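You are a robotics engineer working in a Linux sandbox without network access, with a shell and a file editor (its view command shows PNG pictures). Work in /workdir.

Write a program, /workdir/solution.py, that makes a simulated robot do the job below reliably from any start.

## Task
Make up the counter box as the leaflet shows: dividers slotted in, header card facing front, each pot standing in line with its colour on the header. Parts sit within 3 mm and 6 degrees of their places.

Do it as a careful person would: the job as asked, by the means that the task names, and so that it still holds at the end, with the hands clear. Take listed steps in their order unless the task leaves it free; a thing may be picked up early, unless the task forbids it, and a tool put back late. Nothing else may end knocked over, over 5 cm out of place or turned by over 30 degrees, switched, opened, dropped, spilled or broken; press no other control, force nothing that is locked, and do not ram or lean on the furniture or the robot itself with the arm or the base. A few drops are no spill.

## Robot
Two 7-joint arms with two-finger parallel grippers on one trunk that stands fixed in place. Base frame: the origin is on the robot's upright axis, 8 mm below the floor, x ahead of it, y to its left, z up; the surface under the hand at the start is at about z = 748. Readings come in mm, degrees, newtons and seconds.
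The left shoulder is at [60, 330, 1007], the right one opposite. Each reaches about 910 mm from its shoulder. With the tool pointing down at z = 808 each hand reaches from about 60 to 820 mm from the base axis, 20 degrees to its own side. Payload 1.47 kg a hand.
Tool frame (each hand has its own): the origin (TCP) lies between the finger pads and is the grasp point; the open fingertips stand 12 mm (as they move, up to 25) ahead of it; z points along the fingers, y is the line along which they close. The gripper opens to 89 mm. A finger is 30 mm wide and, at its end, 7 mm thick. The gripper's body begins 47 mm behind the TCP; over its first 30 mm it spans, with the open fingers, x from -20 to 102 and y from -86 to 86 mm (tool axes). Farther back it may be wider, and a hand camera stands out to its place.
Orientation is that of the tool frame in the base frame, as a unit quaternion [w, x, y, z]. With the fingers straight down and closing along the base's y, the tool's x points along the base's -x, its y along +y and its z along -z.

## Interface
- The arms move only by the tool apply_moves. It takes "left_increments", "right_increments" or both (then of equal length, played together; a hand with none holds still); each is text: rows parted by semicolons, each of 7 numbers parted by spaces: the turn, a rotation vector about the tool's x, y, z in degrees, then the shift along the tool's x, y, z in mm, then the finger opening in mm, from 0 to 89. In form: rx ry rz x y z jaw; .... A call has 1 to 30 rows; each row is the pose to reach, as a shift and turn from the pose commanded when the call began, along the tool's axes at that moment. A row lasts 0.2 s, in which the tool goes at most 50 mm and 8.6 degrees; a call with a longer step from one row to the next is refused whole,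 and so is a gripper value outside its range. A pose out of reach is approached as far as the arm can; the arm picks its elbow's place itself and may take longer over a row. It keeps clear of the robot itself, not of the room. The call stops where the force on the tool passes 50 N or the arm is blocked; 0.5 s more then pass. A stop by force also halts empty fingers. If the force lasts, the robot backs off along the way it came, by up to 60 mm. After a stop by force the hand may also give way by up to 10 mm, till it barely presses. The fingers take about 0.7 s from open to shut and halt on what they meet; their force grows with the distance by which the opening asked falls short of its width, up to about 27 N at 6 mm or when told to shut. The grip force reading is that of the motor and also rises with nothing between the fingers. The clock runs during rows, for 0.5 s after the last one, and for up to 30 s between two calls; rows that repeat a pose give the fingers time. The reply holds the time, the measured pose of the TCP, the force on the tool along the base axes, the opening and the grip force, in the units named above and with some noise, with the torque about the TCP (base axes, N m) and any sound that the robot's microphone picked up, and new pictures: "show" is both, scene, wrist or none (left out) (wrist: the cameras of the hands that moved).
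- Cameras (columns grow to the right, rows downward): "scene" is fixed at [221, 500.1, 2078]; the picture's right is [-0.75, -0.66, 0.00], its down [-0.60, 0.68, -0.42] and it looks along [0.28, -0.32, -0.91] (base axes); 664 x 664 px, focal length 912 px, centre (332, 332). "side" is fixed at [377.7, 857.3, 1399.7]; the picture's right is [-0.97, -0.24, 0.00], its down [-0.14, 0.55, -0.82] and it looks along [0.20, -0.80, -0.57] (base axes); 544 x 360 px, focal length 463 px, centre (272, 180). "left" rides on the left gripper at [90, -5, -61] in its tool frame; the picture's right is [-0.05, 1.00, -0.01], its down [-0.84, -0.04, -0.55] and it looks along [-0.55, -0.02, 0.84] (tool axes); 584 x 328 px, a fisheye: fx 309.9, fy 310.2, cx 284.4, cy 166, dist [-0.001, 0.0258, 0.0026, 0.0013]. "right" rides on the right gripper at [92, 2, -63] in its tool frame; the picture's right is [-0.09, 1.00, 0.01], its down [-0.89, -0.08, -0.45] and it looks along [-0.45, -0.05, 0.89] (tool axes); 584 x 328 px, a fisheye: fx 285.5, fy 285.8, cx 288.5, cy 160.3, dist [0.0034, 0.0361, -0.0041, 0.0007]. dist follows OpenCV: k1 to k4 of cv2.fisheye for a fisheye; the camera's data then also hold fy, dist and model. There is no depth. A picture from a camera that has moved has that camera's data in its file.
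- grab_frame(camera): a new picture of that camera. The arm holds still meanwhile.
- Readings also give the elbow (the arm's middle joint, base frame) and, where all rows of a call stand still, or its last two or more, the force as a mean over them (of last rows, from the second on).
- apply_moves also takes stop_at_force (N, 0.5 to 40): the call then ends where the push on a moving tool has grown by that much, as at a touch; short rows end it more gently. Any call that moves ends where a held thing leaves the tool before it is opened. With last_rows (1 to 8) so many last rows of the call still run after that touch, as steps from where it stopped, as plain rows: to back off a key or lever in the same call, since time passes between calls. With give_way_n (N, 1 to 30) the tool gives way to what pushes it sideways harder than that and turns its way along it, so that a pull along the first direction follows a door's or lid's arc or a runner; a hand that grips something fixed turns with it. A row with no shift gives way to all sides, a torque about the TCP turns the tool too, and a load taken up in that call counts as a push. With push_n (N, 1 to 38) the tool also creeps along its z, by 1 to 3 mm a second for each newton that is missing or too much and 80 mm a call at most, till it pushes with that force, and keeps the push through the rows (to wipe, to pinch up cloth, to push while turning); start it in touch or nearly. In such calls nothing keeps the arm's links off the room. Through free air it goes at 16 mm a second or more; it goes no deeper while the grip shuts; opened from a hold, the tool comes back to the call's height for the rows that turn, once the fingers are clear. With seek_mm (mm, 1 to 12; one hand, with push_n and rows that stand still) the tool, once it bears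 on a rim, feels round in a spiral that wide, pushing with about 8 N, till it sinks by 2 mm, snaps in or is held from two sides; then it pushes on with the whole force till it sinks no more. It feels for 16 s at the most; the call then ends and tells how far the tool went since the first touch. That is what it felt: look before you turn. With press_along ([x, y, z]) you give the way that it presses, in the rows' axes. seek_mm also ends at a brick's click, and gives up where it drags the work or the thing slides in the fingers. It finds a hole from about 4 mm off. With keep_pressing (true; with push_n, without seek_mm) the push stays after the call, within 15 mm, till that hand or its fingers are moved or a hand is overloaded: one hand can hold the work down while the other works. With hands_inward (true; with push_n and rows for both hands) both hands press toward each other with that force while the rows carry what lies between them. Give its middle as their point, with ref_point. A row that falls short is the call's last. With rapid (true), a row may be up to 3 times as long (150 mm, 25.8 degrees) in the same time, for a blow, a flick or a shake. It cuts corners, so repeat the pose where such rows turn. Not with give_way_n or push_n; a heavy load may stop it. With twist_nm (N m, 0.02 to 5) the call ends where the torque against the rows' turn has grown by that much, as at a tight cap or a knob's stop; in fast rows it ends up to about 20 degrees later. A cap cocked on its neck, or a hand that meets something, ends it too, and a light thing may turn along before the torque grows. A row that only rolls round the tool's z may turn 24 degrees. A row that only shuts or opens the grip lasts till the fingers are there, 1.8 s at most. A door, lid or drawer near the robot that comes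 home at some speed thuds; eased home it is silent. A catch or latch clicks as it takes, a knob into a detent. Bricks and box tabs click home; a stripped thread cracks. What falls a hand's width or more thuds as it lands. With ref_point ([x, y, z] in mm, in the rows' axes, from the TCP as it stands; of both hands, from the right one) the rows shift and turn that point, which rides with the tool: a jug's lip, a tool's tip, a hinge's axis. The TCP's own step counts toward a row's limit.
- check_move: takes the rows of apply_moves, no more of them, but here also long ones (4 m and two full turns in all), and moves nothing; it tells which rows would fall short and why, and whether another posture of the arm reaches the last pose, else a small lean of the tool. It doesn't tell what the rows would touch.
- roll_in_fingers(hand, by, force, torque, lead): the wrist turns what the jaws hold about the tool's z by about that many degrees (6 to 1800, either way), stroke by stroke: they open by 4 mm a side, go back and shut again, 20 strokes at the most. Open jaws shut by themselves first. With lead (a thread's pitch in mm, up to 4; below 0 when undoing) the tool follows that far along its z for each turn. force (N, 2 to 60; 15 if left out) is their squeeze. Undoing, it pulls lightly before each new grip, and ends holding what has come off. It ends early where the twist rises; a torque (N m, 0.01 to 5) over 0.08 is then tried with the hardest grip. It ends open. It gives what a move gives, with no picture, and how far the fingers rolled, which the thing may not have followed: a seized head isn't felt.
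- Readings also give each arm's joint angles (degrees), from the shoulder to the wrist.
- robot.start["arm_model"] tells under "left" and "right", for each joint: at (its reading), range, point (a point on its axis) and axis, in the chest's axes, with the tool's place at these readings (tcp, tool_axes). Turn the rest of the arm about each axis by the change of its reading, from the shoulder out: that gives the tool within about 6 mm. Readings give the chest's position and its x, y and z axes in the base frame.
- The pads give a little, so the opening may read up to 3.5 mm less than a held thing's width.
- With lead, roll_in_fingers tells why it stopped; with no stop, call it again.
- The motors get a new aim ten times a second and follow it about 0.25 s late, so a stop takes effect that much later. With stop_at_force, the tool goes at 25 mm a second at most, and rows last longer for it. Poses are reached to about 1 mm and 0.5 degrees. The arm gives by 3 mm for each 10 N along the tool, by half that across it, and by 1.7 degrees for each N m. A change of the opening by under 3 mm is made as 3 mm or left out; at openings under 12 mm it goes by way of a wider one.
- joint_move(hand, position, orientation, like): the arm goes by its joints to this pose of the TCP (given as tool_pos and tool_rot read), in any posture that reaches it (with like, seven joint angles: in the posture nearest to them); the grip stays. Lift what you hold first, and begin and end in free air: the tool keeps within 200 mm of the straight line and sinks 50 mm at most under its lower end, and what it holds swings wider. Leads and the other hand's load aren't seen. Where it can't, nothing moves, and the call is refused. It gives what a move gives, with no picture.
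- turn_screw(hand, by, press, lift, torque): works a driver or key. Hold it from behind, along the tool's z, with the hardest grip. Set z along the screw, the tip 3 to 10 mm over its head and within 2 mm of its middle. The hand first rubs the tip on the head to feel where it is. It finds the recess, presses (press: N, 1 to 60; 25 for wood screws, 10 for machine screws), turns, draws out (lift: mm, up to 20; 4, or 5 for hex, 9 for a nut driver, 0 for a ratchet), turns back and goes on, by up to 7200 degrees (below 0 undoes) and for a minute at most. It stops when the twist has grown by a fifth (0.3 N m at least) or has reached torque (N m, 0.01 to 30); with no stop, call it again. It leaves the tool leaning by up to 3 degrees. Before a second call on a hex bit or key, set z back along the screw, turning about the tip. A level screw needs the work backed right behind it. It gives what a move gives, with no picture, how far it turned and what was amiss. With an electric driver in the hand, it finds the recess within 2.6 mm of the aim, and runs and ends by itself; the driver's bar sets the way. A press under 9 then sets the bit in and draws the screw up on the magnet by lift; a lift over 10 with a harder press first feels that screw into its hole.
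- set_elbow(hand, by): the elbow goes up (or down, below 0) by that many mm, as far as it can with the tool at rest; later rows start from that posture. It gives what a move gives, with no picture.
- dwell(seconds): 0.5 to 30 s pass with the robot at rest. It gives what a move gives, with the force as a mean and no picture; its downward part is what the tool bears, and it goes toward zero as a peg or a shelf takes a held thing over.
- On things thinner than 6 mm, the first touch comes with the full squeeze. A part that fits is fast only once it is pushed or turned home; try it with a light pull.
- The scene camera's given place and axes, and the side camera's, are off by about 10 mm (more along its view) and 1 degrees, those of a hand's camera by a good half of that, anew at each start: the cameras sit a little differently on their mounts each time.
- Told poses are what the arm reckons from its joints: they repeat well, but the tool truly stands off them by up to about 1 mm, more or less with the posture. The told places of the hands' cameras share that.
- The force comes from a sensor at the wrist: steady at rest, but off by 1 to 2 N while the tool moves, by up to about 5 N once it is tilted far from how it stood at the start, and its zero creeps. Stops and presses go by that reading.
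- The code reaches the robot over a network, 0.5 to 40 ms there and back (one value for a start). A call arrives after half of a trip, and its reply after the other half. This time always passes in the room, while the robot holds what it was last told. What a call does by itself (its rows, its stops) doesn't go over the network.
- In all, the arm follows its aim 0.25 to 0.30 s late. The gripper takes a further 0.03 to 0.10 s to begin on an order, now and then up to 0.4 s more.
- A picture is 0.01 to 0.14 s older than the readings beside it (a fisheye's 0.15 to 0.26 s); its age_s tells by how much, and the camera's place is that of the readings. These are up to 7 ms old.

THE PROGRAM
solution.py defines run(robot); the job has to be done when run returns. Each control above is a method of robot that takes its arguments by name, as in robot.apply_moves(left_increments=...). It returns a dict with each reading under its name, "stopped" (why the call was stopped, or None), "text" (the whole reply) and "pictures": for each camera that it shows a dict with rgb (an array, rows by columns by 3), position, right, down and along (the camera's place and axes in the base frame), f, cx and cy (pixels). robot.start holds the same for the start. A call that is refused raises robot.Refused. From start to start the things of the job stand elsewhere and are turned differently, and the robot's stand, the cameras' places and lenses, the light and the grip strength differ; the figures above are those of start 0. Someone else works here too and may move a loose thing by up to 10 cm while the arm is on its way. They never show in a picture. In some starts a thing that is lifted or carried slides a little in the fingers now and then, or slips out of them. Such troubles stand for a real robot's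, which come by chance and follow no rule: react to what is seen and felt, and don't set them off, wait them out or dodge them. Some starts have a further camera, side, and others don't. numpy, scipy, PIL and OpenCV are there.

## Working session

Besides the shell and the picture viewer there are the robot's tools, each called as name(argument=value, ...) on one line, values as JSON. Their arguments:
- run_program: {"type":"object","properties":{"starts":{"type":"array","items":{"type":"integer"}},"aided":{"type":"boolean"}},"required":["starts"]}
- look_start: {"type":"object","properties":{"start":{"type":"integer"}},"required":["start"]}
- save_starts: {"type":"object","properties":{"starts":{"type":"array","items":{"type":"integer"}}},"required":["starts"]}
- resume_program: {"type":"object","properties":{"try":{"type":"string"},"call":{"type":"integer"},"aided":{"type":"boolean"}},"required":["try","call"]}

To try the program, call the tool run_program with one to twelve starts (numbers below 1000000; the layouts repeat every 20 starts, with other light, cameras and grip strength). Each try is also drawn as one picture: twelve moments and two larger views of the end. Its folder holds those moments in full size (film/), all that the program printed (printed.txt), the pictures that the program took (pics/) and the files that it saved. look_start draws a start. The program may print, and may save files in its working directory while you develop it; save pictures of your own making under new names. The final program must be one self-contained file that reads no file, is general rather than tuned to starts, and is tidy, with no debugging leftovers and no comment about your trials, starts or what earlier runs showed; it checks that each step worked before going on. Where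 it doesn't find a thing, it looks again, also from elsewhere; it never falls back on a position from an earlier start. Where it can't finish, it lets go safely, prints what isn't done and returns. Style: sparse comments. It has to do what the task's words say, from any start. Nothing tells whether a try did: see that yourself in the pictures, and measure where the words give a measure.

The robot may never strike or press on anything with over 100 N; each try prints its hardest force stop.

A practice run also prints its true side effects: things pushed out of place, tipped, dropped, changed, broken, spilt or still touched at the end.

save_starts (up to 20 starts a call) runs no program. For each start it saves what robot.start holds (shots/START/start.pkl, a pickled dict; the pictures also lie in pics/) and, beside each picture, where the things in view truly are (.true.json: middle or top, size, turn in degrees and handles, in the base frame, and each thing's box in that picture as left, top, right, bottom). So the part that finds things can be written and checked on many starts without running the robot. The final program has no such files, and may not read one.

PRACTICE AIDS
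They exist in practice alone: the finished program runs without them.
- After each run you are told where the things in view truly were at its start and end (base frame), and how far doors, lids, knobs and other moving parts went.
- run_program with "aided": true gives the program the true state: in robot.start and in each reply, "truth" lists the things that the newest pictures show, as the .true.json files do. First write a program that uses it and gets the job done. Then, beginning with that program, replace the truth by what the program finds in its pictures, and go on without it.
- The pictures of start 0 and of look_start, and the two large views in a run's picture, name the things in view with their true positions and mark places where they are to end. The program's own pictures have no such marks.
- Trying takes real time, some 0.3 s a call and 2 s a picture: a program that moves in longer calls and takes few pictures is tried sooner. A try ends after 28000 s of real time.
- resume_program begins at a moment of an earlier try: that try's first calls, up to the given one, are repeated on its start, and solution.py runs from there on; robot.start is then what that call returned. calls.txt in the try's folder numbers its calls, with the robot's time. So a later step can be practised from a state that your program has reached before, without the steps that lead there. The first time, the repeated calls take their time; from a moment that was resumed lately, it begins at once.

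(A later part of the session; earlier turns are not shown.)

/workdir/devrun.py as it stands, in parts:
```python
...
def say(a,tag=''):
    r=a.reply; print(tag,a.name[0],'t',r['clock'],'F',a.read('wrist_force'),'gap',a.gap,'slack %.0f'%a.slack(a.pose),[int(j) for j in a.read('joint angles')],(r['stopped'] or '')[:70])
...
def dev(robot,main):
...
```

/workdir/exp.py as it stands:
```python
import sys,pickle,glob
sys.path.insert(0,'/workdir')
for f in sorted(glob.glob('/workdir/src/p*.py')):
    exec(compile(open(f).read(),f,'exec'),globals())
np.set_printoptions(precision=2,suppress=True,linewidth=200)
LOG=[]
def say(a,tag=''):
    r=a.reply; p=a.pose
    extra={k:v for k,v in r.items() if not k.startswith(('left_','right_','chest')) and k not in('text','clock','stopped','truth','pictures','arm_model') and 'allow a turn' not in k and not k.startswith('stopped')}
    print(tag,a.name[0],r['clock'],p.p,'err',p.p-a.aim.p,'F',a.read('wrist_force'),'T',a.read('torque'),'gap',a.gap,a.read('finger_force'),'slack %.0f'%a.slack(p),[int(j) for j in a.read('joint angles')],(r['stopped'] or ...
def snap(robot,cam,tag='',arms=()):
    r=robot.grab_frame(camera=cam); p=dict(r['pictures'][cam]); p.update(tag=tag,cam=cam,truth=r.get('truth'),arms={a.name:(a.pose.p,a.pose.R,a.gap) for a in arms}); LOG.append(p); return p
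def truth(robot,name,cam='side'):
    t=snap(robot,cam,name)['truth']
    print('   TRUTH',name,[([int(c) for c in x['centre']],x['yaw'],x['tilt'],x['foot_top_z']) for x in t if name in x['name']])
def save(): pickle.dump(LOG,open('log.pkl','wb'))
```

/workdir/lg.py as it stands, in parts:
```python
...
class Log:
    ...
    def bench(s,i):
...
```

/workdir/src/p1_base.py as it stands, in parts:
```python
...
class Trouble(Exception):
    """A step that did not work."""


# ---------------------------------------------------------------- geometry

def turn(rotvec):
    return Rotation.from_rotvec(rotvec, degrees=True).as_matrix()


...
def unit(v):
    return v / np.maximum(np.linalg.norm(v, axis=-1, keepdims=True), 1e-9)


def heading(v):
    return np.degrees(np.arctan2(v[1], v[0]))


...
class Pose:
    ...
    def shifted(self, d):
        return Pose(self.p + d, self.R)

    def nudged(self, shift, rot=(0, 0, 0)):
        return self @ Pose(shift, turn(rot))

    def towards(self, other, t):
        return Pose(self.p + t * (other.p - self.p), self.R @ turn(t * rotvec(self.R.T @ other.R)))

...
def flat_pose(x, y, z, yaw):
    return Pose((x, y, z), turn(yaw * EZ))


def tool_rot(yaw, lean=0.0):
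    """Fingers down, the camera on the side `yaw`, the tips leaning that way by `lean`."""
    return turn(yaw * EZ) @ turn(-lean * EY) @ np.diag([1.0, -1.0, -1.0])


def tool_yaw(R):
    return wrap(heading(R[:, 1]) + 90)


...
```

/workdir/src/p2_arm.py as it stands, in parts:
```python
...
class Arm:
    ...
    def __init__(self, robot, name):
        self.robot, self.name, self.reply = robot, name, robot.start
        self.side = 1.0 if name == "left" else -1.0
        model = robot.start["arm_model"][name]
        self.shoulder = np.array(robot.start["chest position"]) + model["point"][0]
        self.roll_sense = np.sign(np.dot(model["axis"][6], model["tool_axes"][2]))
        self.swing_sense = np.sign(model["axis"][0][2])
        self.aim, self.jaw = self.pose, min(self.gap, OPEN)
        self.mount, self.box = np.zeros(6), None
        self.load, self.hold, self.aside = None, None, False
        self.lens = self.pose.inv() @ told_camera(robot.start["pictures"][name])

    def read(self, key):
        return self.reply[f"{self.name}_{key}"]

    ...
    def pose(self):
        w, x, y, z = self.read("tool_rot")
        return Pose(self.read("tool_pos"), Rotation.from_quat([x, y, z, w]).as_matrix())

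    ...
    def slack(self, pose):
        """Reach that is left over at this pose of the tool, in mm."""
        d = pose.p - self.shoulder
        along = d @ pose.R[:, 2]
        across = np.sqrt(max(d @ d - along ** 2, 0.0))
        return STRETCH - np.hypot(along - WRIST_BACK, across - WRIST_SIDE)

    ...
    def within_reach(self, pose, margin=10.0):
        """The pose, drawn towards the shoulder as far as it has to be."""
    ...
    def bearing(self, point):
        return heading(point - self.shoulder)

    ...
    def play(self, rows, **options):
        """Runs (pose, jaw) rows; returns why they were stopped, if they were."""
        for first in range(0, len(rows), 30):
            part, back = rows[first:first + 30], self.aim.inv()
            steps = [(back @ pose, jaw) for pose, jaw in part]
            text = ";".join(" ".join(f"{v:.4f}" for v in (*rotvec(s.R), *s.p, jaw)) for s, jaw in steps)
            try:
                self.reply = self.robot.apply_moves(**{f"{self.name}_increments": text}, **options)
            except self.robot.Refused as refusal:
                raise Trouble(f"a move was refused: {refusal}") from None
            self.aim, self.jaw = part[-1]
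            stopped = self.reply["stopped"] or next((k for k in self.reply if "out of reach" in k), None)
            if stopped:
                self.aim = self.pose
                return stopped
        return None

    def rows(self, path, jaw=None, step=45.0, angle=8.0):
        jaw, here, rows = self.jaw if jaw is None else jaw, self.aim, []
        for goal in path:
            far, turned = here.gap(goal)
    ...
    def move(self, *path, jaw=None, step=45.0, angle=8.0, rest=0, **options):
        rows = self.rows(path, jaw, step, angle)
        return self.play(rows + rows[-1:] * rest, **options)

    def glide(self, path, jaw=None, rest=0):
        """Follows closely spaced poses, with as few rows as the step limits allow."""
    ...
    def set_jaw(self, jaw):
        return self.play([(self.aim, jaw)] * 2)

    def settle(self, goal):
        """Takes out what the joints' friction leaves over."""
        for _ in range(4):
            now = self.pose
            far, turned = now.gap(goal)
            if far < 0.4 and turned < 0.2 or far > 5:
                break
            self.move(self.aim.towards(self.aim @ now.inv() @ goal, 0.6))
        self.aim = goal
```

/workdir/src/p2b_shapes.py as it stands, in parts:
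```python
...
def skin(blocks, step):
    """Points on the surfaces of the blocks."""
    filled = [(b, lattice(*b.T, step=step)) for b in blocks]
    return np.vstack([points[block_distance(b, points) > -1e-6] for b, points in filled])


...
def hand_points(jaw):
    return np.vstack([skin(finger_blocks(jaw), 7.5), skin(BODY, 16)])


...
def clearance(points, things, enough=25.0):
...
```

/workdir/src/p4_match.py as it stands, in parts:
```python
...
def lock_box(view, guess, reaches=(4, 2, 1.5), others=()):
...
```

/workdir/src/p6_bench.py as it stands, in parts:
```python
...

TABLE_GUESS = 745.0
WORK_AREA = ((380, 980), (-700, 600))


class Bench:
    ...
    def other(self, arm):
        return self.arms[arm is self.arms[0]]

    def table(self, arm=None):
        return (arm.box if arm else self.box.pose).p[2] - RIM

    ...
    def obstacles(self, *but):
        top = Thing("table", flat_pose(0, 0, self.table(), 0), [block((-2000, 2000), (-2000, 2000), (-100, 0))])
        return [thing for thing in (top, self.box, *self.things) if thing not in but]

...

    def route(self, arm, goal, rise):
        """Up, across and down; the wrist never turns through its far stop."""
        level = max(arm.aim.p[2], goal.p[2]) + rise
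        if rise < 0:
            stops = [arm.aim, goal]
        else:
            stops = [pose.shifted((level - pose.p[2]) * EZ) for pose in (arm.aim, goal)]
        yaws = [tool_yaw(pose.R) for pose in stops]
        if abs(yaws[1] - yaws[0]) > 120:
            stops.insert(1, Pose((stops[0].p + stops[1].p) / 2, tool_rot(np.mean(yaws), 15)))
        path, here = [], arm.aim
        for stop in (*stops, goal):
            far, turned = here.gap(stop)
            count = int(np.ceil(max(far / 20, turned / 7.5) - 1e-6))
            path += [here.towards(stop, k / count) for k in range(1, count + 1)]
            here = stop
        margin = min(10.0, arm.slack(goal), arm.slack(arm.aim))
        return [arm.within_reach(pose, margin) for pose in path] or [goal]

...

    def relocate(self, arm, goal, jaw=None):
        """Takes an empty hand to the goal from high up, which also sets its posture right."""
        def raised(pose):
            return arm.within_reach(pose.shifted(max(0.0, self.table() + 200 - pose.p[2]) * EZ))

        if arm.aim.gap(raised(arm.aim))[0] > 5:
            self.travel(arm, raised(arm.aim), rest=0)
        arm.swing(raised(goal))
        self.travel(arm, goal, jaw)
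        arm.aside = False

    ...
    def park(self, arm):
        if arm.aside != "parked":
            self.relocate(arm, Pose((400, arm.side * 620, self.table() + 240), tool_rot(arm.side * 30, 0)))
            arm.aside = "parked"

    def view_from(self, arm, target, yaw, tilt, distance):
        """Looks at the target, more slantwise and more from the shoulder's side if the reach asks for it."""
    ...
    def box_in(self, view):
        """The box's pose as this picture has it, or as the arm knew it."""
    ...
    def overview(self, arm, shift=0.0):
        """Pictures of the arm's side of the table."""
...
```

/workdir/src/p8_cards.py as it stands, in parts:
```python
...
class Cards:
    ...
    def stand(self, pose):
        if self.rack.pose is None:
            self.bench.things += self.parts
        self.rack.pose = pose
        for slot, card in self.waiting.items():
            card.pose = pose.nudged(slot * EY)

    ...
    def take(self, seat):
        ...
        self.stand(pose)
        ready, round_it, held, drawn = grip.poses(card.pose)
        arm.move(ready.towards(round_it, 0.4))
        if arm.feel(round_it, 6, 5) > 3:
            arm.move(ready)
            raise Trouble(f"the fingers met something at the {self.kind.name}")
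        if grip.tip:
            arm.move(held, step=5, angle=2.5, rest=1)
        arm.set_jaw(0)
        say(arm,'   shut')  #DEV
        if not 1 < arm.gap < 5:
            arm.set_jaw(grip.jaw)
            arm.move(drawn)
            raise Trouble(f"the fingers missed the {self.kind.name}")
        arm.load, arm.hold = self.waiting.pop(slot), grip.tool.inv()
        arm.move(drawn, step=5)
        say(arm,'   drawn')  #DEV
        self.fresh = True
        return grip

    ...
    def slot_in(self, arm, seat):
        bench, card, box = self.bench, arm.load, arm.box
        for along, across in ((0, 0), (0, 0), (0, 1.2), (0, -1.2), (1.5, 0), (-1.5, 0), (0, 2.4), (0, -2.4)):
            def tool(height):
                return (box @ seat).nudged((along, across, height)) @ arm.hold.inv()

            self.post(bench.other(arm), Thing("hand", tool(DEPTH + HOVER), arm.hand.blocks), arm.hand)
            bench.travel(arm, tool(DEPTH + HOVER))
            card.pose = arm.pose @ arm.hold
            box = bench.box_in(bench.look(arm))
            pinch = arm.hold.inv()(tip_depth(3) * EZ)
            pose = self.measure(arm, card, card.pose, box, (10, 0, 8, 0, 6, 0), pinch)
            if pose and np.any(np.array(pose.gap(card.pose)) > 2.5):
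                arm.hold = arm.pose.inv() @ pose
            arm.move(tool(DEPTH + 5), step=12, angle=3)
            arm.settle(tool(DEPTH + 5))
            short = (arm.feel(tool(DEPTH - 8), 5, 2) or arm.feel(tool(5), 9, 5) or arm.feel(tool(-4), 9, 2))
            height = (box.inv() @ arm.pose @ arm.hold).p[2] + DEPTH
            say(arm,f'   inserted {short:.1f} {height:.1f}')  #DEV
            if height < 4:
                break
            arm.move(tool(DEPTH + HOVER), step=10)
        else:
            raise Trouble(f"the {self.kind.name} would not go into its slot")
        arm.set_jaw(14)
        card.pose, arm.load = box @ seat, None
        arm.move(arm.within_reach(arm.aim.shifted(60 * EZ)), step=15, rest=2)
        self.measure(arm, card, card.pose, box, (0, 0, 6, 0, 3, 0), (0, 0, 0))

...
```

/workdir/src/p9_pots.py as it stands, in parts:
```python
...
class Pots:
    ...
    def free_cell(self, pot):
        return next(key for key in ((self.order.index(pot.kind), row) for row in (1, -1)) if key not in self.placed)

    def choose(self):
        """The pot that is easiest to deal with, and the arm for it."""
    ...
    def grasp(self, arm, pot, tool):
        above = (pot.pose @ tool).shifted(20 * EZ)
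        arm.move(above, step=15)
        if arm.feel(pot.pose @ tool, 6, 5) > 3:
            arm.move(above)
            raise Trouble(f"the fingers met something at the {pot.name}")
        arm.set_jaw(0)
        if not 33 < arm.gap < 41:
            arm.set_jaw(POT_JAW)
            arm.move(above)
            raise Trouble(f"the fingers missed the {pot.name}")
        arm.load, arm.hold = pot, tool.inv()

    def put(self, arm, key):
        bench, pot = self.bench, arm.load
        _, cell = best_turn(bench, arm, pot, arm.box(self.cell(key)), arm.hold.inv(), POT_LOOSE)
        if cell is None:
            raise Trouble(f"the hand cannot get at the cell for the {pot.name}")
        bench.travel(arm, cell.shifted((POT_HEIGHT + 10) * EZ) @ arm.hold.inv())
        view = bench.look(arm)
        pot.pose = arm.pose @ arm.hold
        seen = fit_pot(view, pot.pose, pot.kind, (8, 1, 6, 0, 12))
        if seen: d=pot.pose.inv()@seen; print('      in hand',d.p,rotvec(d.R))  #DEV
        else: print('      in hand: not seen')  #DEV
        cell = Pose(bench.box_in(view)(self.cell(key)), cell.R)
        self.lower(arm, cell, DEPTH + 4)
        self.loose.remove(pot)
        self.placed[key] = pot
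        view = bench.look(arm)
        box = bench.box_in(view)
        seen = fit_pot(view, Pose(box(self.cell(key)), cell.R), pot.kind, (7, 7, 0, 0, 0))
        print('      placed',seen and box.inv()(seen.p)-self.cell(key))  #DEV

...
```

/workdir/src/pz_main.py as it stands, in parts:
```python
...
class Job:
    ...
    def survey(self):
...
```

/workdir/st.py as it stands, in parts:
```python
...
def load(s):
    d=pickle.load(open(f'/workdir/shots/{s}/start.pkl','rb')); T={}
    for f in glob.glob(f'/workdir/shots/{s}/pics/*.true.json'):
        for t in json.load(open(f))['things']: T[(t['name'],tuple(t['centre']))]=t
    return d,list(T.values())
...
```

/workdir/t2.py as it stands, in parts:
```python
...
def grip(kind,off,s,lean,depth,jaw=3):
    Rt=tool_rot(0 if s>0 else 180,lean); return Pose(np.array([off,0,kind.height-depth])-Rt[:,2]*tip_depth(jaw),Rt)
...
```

```bash
cd /workdir; cat > t12.py <<'E'
from lg import *
for run in sys.argv[1:]:
    L=Log(run); print(run)
    end=[p for p in L.L[:-1] if p['truth'] and sum('short' in t['name'] for t in p['truth'])==4][-1]['truth']
    S=np.array(sorted([t['centre'] for t in end if 'short' in t['name']],key=lambda c:-c[1])); ey=unit((S[0]-S[3])*3+S[1]-S[2]); true=flat_pose(*S.mean(0)[:2],S[0,2]-19+DEPTH,heading(ey)-90)
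    b,v=L.bench(len(L)-1)
    for a in b.arms: d=true.inv()@a.box; print('  box',a.name,d.p,round(d.yaw,2))
    last=None
    for i in range(len(L)):
        p=L.L[i]
        if p['tag']=='slot_in':
            b,v=L.bench(i); a=v.arm; P=a.pose@a.hold; c=P(19*EZ)
            t=min(p['truth'],key=lambda t:np.linalg.norm(c-t['centre']))
            box=b.box_in(v) if 0 else a.box
            lock=lock_box(v,a.box,others=b.things)
            if last is None or np.linalg.norm(c-last)>10: print('  ',i,t['name'],a.name[0],'true in true box',true.inv()(t['centre']).round(1),'believed in arm box',a.box.inv()(c).round(1),'true-believed',((t['centre']-c)@true.R).round(1),'lock',lock and (a.box.inv()@lock.box).p.round(1),'tooldir',round(tool_yaw(a.pose.R)))
            last=c
E
python t12.py 011 013_start1 013_start2 013_start3 013_start4 | grep -v "  lock"
```

```text
011
  box left [-0.86  0.2   1.58] 0.1
  box right [-1.65 -0.22 -0.23] 0.09
   18 long divider l true in true box [-1.   0.4 69.3] believed in arm box [-0.4  0.8 69.1] true-believed [ 0.2 -0.5 -1.4] lock [-0.5 -0.1 -1.2] tooldir -94
   23 short divider r true in true box [-2.  79.6 69.3] believed in arm box [-0.2 79.5 69.1] true-believed [0.  0.3 0.5] lock [ 0.5 -0.3 -0.1] tooldir -4
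   27 short divider r true in true box [-2.  26.4 68.3] believed in arm box [-0.5 26.5 68.8] true-believed [ 0.2  0.2 -0.2] lock [ 0.5 -0.9 -0.2] tooldir -4
   33 short divider r true in true box [ -0.  -26.6  69.3] believed in arm box [  0.1 -26.8  68.8] true-believed [1.6 0.4 0.8] lock [ 0.1 -0.8 -0.2] tooldir -4
   39 short divider r true in true box [ -0.1 -78.7  68.3] believed in arm box [ -0.1 -79.3  68.7] true-believed [ 1.6  0.8 -0.2] lock [ 0.1 -0.4 -0.2] tooldir -4
   76 header card l true in true box [ 59.2  -0.  112.3] believed in arm box [60.  -0.4 69.4] true-believed [ 0.   0.  41.3] lock [ 0.9 -0.6  0.5] tooldir -94
013_start1
  box left [0.52 0.47 0.01] 0.61
  box right [-0.55  0.17 -0.06] 0.61
   18 long divider l true in true box [ 0.2  0.8 69.3] believed in arm box [-0.1  0.2 68.6] true-believed [-0.2  0.1  0.7] lock [-0.8  0.6 -0.8] tooldir -92
   23 short divider r true in true box [-1.2 79.8 69.3] believed in arm box [-0.5 79.8 68.9] true-believed [ 0.7 -0.2  0.5] lock [ 0.1 -0.4 -0.2] tooldir -2
   27 short divider r true in true box [ 0.1 26.8 68.3] believed in arm box [-0.1 27.1 69.1] true-believed [ 1.1 -0.5 -0.7] lock [ 0.4 -0.7 -0.4] tooldir -2
   31 short divider r true in true box [  1.4 -27.2  71.3] believed in arm box [ -0.5 -26.6  68.7] true-believed [ 2.2 -0.7  2.7] lock [ 0.4 -0.9 -0.2] tooldir -2
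   45 short divider r true in true box [ -0.3 -79.3  69.3] believed in arm box [  0.4 -79.5  69.5] true-believed [-1.  -0.  -0.2] lock [ 0.2 -0.4  0.1] tooldir -2
013_start2
  box left [-0.9   0.32  0.76] -0.04
  box right [-0.98  0.45  0.13] 0.19
   18 long divider r true in true box [-1.3  1.5 71.3] believed in arm box [-0.6 -0.2 68.7] true-believed [0.3 1.2 2.5] lock [0.2 0.1 0.1] tooldir 89
   23 short divider r true in true box [-0.3 79.5 68.3] believed in arm box [-0.1 79.9 68.6] true-believed [ 1.  -0.8 -0.4] lock [ 0.1 -0.4 -0.3] tooldir 0
   27 short divider r true in true box [-0.6 27.5 68.3] believed in arm box [-0.2 27.2 68.7] true-believed [ 0.7 -0.2 -0.5] lock [-0.1  0.1 -0. ] tooldir 0
   31 short divider r true in true box [ -0.9 -26.5  69.3] believed in arm box [  0.1 -26.6  68.5] true-believed [-0.1 -0.4  0.7] lock [ 0.5 -0.3 -0. ] tooldir -1
   35 short divider r true in true box [  0.8 -79.5  68.3] believed in arm box [ -0.  -80.   68.9] true-believed [ 1.5  0.  -0.7] lock [ 0.3 -0.8 -0. ] tooldir -1
013_start3
  box left [-0.38  0.27  0.83] 0.18
  box right [-0.62  0.76  0.14] 0.18
   18 long divider r true in true box [-0.4 -8.3 68.3] believed in arm box [-0.   0.1 69.6] true-believed [ 0.3 -9.1 -1.5] lock [ 0.2  0.1 -0.4] tooldir 86
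   23 short divider r true in true box [-1.  79.9 68.3] believed in arm box [-0.1 79.5 68.9] true-believed [-0.  -0.4 -0.8] lock [ 0.4 -0.2 -0.1] tooldir -4
   27 short divider r true in true box [-1.  26.7 68.3] believed in arm box [-0.4 26.8 69.2] true-believed [ 0.1 -0.8 -1. ] lock [ 0.7 -1.  -0.5] tooldir -4
   31 short divider r true in true box [ -0.  -26.3  68.3] believed in arm box [ -0.4 -26.6  69.3] true-believed [ 1.  -0.5 -1.1] lock [ 0.7 -1.4 -0.3] tooldir -4
   45 short divider r true in true box [ -0.  -79.5  69.3] believed in arm box [ -0.3 -79.3  68.8] true-believed [ 0.6 -0.9  0.4] lock [ 0.3 -0.5 -0.4] tooldir -4
013_start4
  box left [ 0.92  0.15 -0.71] 1.3
  box right [ 0.04  0.76 -0.54] 0.09
   18 long divider r true in true box [-0.4  2.5 68.3] believed in arm box [-1.  -0.1 68.8] true-believed [0.6 1.8 0.1] lock [ 0.5 -0.4 -0.3] tooldir 87
   23 short divider r true in true box [ 0.8 79.7 69.3] believed in arm box [-0.3 79.8 69.4] true-believed [ 1.2 -0.8  0.5] lock [-0.1 -0.9  0.2] tooldir -3
   27 short divider r true in true box [ 1.1 26.6 68.3] believed in arm box [-0.  26.3 69. ] true-believed [ 1.1 -0.4 -0.2] lock [-0.2 -0.7 -0.2] tooldir -3
   31 short divider r true in true box [  1.4 -26.5  67.3] believed in arm box [ -0.2 -26.6  68.7] true-believed [ 1.5 -0.7 -0.9] lock [ 0.1 -1.1 -0.1] tooldir -3
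   43 short divider r true in true box [  1.7 -79.5  69.3] believed in arm box [ -1.  -79.6  68.6] true-believed [ 2.5 -0.7  1.2] lock [ 0.2 -0.6 -0.4] tooldir -4
```

```bash
cd /workdir; cat > t12.py <<'E'
from lg import *
import re
for run in sys.argv[1:]:
    L=Log(run); print(run)
    out=re.findall(r'inserted \S+ (\S+) . t \S+ F (\[.*?\])',open(glob.glob(f'runs/{run}*/out.txt')[0]).read()); k=0
    end=[p for p in L.L[:-1] if p['truth'] and sum('short' in t['name'] for t in p['truth'])==4][-1]['truth']
    S=np.array(sorted([t['centre'] for t in end if 'short' in t['name']],key=lambda c:-c[1])); ey=unit((S[0]-S[3])*3+S[1]-S[2]); true=flat_pose(*S.mean(0)[:2],S[0,2]-19+DEPTH,heading(ey)-90)
    for i in range(len(L)):
        p=L.L[i]
        if p['tag']=='slot_in':
            b,v=L.bench(i); a=v.arm; P=a.pose@a.hold; c=P(19*EZ)
            t=min(p['truth'],key=lambda t:np.linalg.norm(c-t['centre']))
            lg=[u for u in p['truth'] if 'long' in u['name']]
            if 'short' in t['name'] and abs(true.inv()(c)[1]-79)>20: print('  ',i,'true',true.inv()(t['centre']).round(1),t['yaw'],t['tilt'],t['foot_top_z'],'believed',a.box.inv()(c).round(1)[:2],'long',lg and (true.inv()(lg[0]['centre']).round(1)[:2],lg[0]['tilt']),out[k])
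            k+=1
E
python t12.py 013_start2 013_start3 013_start4; python lg.py 013_start3 31 32 39 40
```

```text
013_start2
   27 true [-0.6 27.5 68.3] 180.0 0 [845.0, 883.0] believed [-0.2 27.2] long (array([-0.2, -0.5]), 0) ('0.2', '[-2.6, -2.0, 6.5]')
   31 true [ -0.9 -26.5  69.3] 179.0 0 [845.0, 884.0] believed [  0.1 -26.6] long (array([-0.3,  0.5]), 0) ('-0.3', '[-2.3, -0.8, 5.8]')
   35 true [  0.8 -79.5  68.3] 179.0 0 [845.0, 884.0] believed [ -0. -80.] long (array([-0.2, -0.5]), 0) ('39.9', '[-1.1, -0.5, 1.9]')
   37 true [  0.8 -80.5  68.3] 180.0 0 [845.0, 883.0] believed [  0.1 -80.2] long (array([-0.2, -0.5]), 0) ('38.8', '[-0.6, 0.1, 0.1]')
   39 true [  0.8 -79.5  68.3] 179.0 0 [845.0, 883.0] believed [  0.6 -79.3] long (array([-0.2, -0.5]), 0) ('39.1', '[0.2, 0.0, 0.6]')
   41 true [  0.8 -81.5  69.3] 180.0 0 [846.0, 884.0] believed [  0.3 -81.3] long (array([-0.2, -0.5]), 0) ('38.8', '[0.2, 0.5, 0.5]')
   43 true [  2.8 -81.5  68.3] 179.0 0 [845.0, 883.0] believed [  2.1 -81. ] long (array([-0.2, -0.5]), 0) ('39.7', '[-1.1, 0.1, 1.2]')
   45 true [  0.8 -79.5  68.3] 179.0 0 [845.0, 883.0] believed [  0.1 -79.8] long (array([-0.2, -0.5]), 0) ('0.6', '[-1.9, -1.0, 6.9]')
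013_start3
   27 true [-1.  26.7 68.3] 176.0 0 [843.0, 881.0] believed [-0.4 26.8] long (array([-0.1,  0.7]), 0) ('0.5', '[-0.3, 0.2, -0.8]')
   31 true [ -0.  -26.3  68.3] 176.0 0 [843.0, 881.0] believed [ -0.4 -26.6] long (array([ 0. , -0.2]), 0) ('40.4', '[-1.3, -0.2, -0.7]')
   33 true [  3.1 -28.1  67.3] 176.0 1 [842.0, 881.0] believed [  1.9 -28.4] long (array([ 0. , -0.2]), 0) ('40.9', '[-0.9, 0.2, -0.6]')
   35 true [  0.9 -25.3  68.3] 176.0 1 [842.0, 881.0] believed [  0.7 -25.9] long (array([ 0. , -0.2]), 0) ('40.2', '[-0.6, -0.2, -0.2]')
   37 true [  2.1 -28.2  68.3] 176.0 0 [843.0, 881.0] believed [  1.4 -28. ] long (array([ 0. , -0.2]), 0) ('40.1', '[-1.0, -0.2, -0.7]')
   39 true [  3.1 -27.1  67.3] 176.0 0 [842.0, 881.0] believed [  2.6 -27.8] long (array([ 0. , -0.2]), 0) ('42.3', '[-0.7, 0.1, 0.3]')
   41 true [ -1.  -26.4  67.3] 176.0 1 [841.0, 880.0] believed [ -1.6 -27.2] long (array([-0.1,  0.7]), 0) ('0.7', '[-2.0, -0.9, 4.7]')
   45 true [ -0.  -79.5  69.3] 176.0 0 [844.0, 882.0] believed [ -0.3 -79.3] long (array([-0.1,  0.7]), 0) ('-0.1', '[-2.9, -1.2, 5.2]')
013_start4
   27 true [ 1.1 26.6 68.3] 176.0 0 [835.0, 873.0] believed [-0.  26.3] long (array([ 0.8, -0.5]), 0) ('0.8', '[-0.5, 0.1, 1.3]')
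   31 true [  1.4 -26.5  67.3] 177.0 0 [834.0, 873.0] believed [ -0.2 -26.6] long (array([0.7, 0.5]), 0) ('39.8', '[-1.6, -0.2, 1.2]')
   33 true [  1.5 -27.5  67.3] 176.0 1 [834.0, 873.0] believed [  0.  -27.4] long (array([0.7, 0.5]), 0) ('40.5', '[-1.7, 0.1, 0.6]')
   35 true [  2.5 -28.4  68.3] 176.0 1 [834.0, 873.0] believed [  0.3 -28.9] long (array([0.7, 0.5]), 0) ('40.2', '[-1.0, 0.2, 0.5]')
   37 true [  2.3 -25.4  68.3] 177.0 1 [834.0, 873.0] believed [  0.3 -25.7] long (array([0.7, 0.5]), 0) ('40.3', '[-0.4, 0.2, 0.2]')
   39 true [  0.4 -26.5  67.3] 176.0 1 [834.0, 873.0] believed [ -1.5 -26.7] long (array([0.7, 0.5]), 0) ('1.0', '[-0.4, 0.1, 0.9]')
   43 true [  1.7 -79.5  69.3] 176.0 0 [836.0, 874.0] believed [ -1.  -79.6] long (array([0.7, 0.5]), 0) ('40.5', '[-0.3, 0.5, 0.0]')
   45 true [  2.8 -80.5  69.3] 176.0 0 [836.0, 874.0] believed [ -0.2 -80.9] long (array([0.7, 0.5]), 0) ('40.2', '[-0.6, 0.1, 0.5]')
   47 true [  1.8 -80.5  69.3] 177.0 0 [836.0, 874.0] believed [ -0.3 -81. ] long (array([0.7, 0.5]), 0) ('38.1', '[-1.0, 0.3, 0.7]')
   49 true [  3.7 -79.4  70.3] 176.0 1 [836.0, 875.0] believed [  1.  -79.4] long (array([0.7, 0.5]), 0) ('38.6', '[-0.3, 0.0, 0.4]')
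   51 true [  0.7 -79.6  71.3] 176.0 2 [836.0, 878.0] believed [ -1.9 -80.3] long (array([0.7, 0.5]), 0) ('0.1', '[-0.7, 0.2, 6.7]')
```

View /workdir/tmp/a.png

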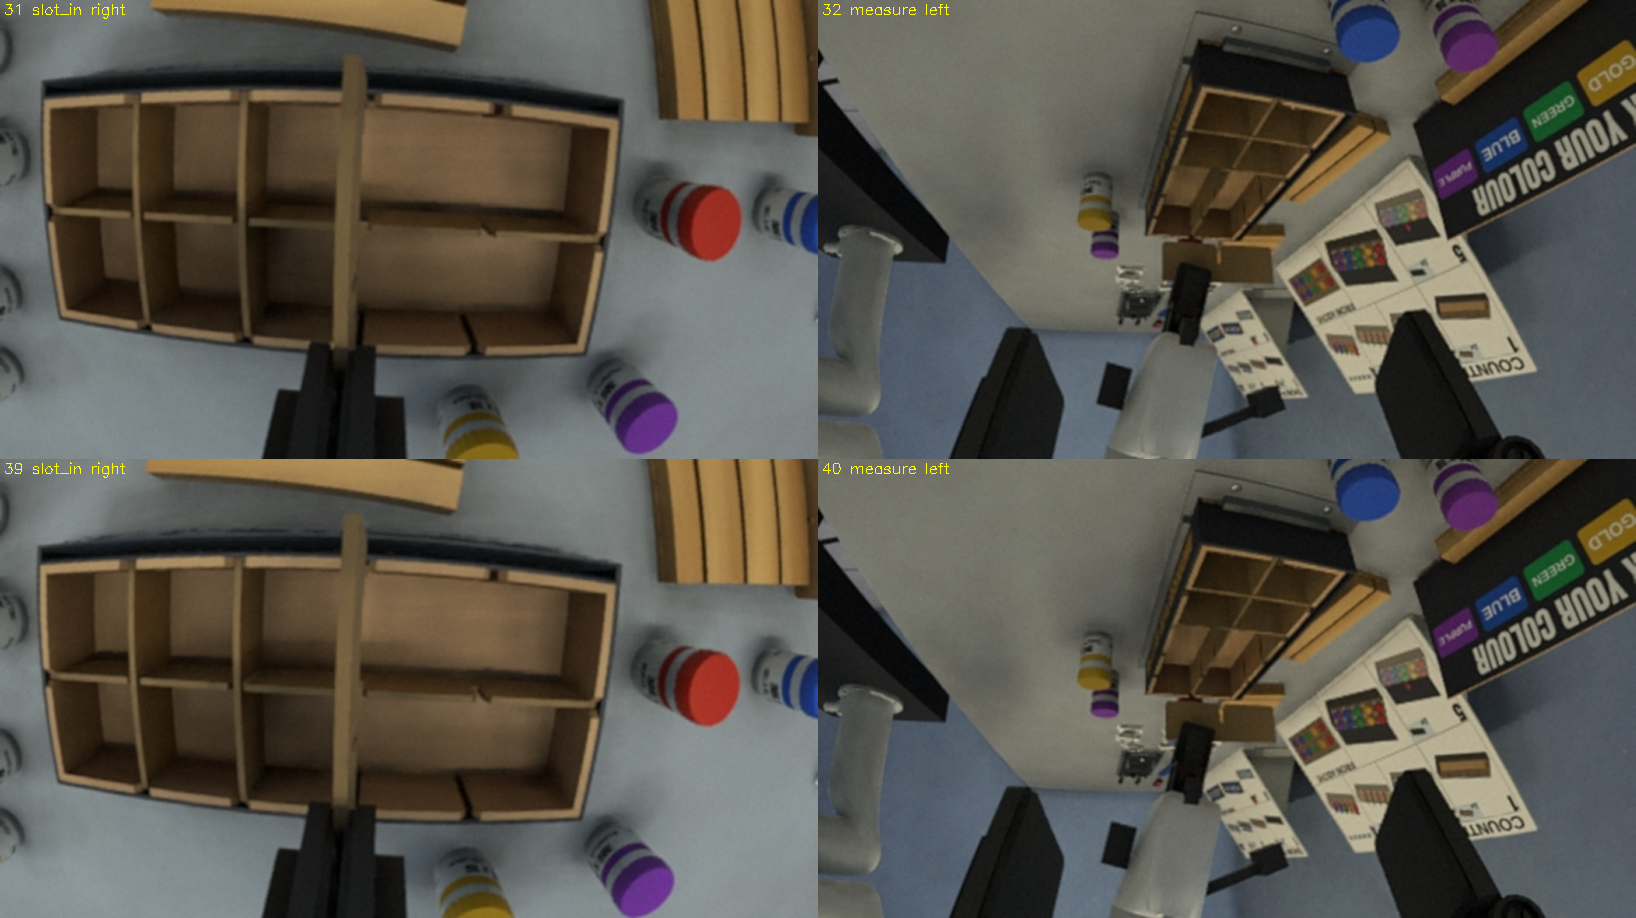

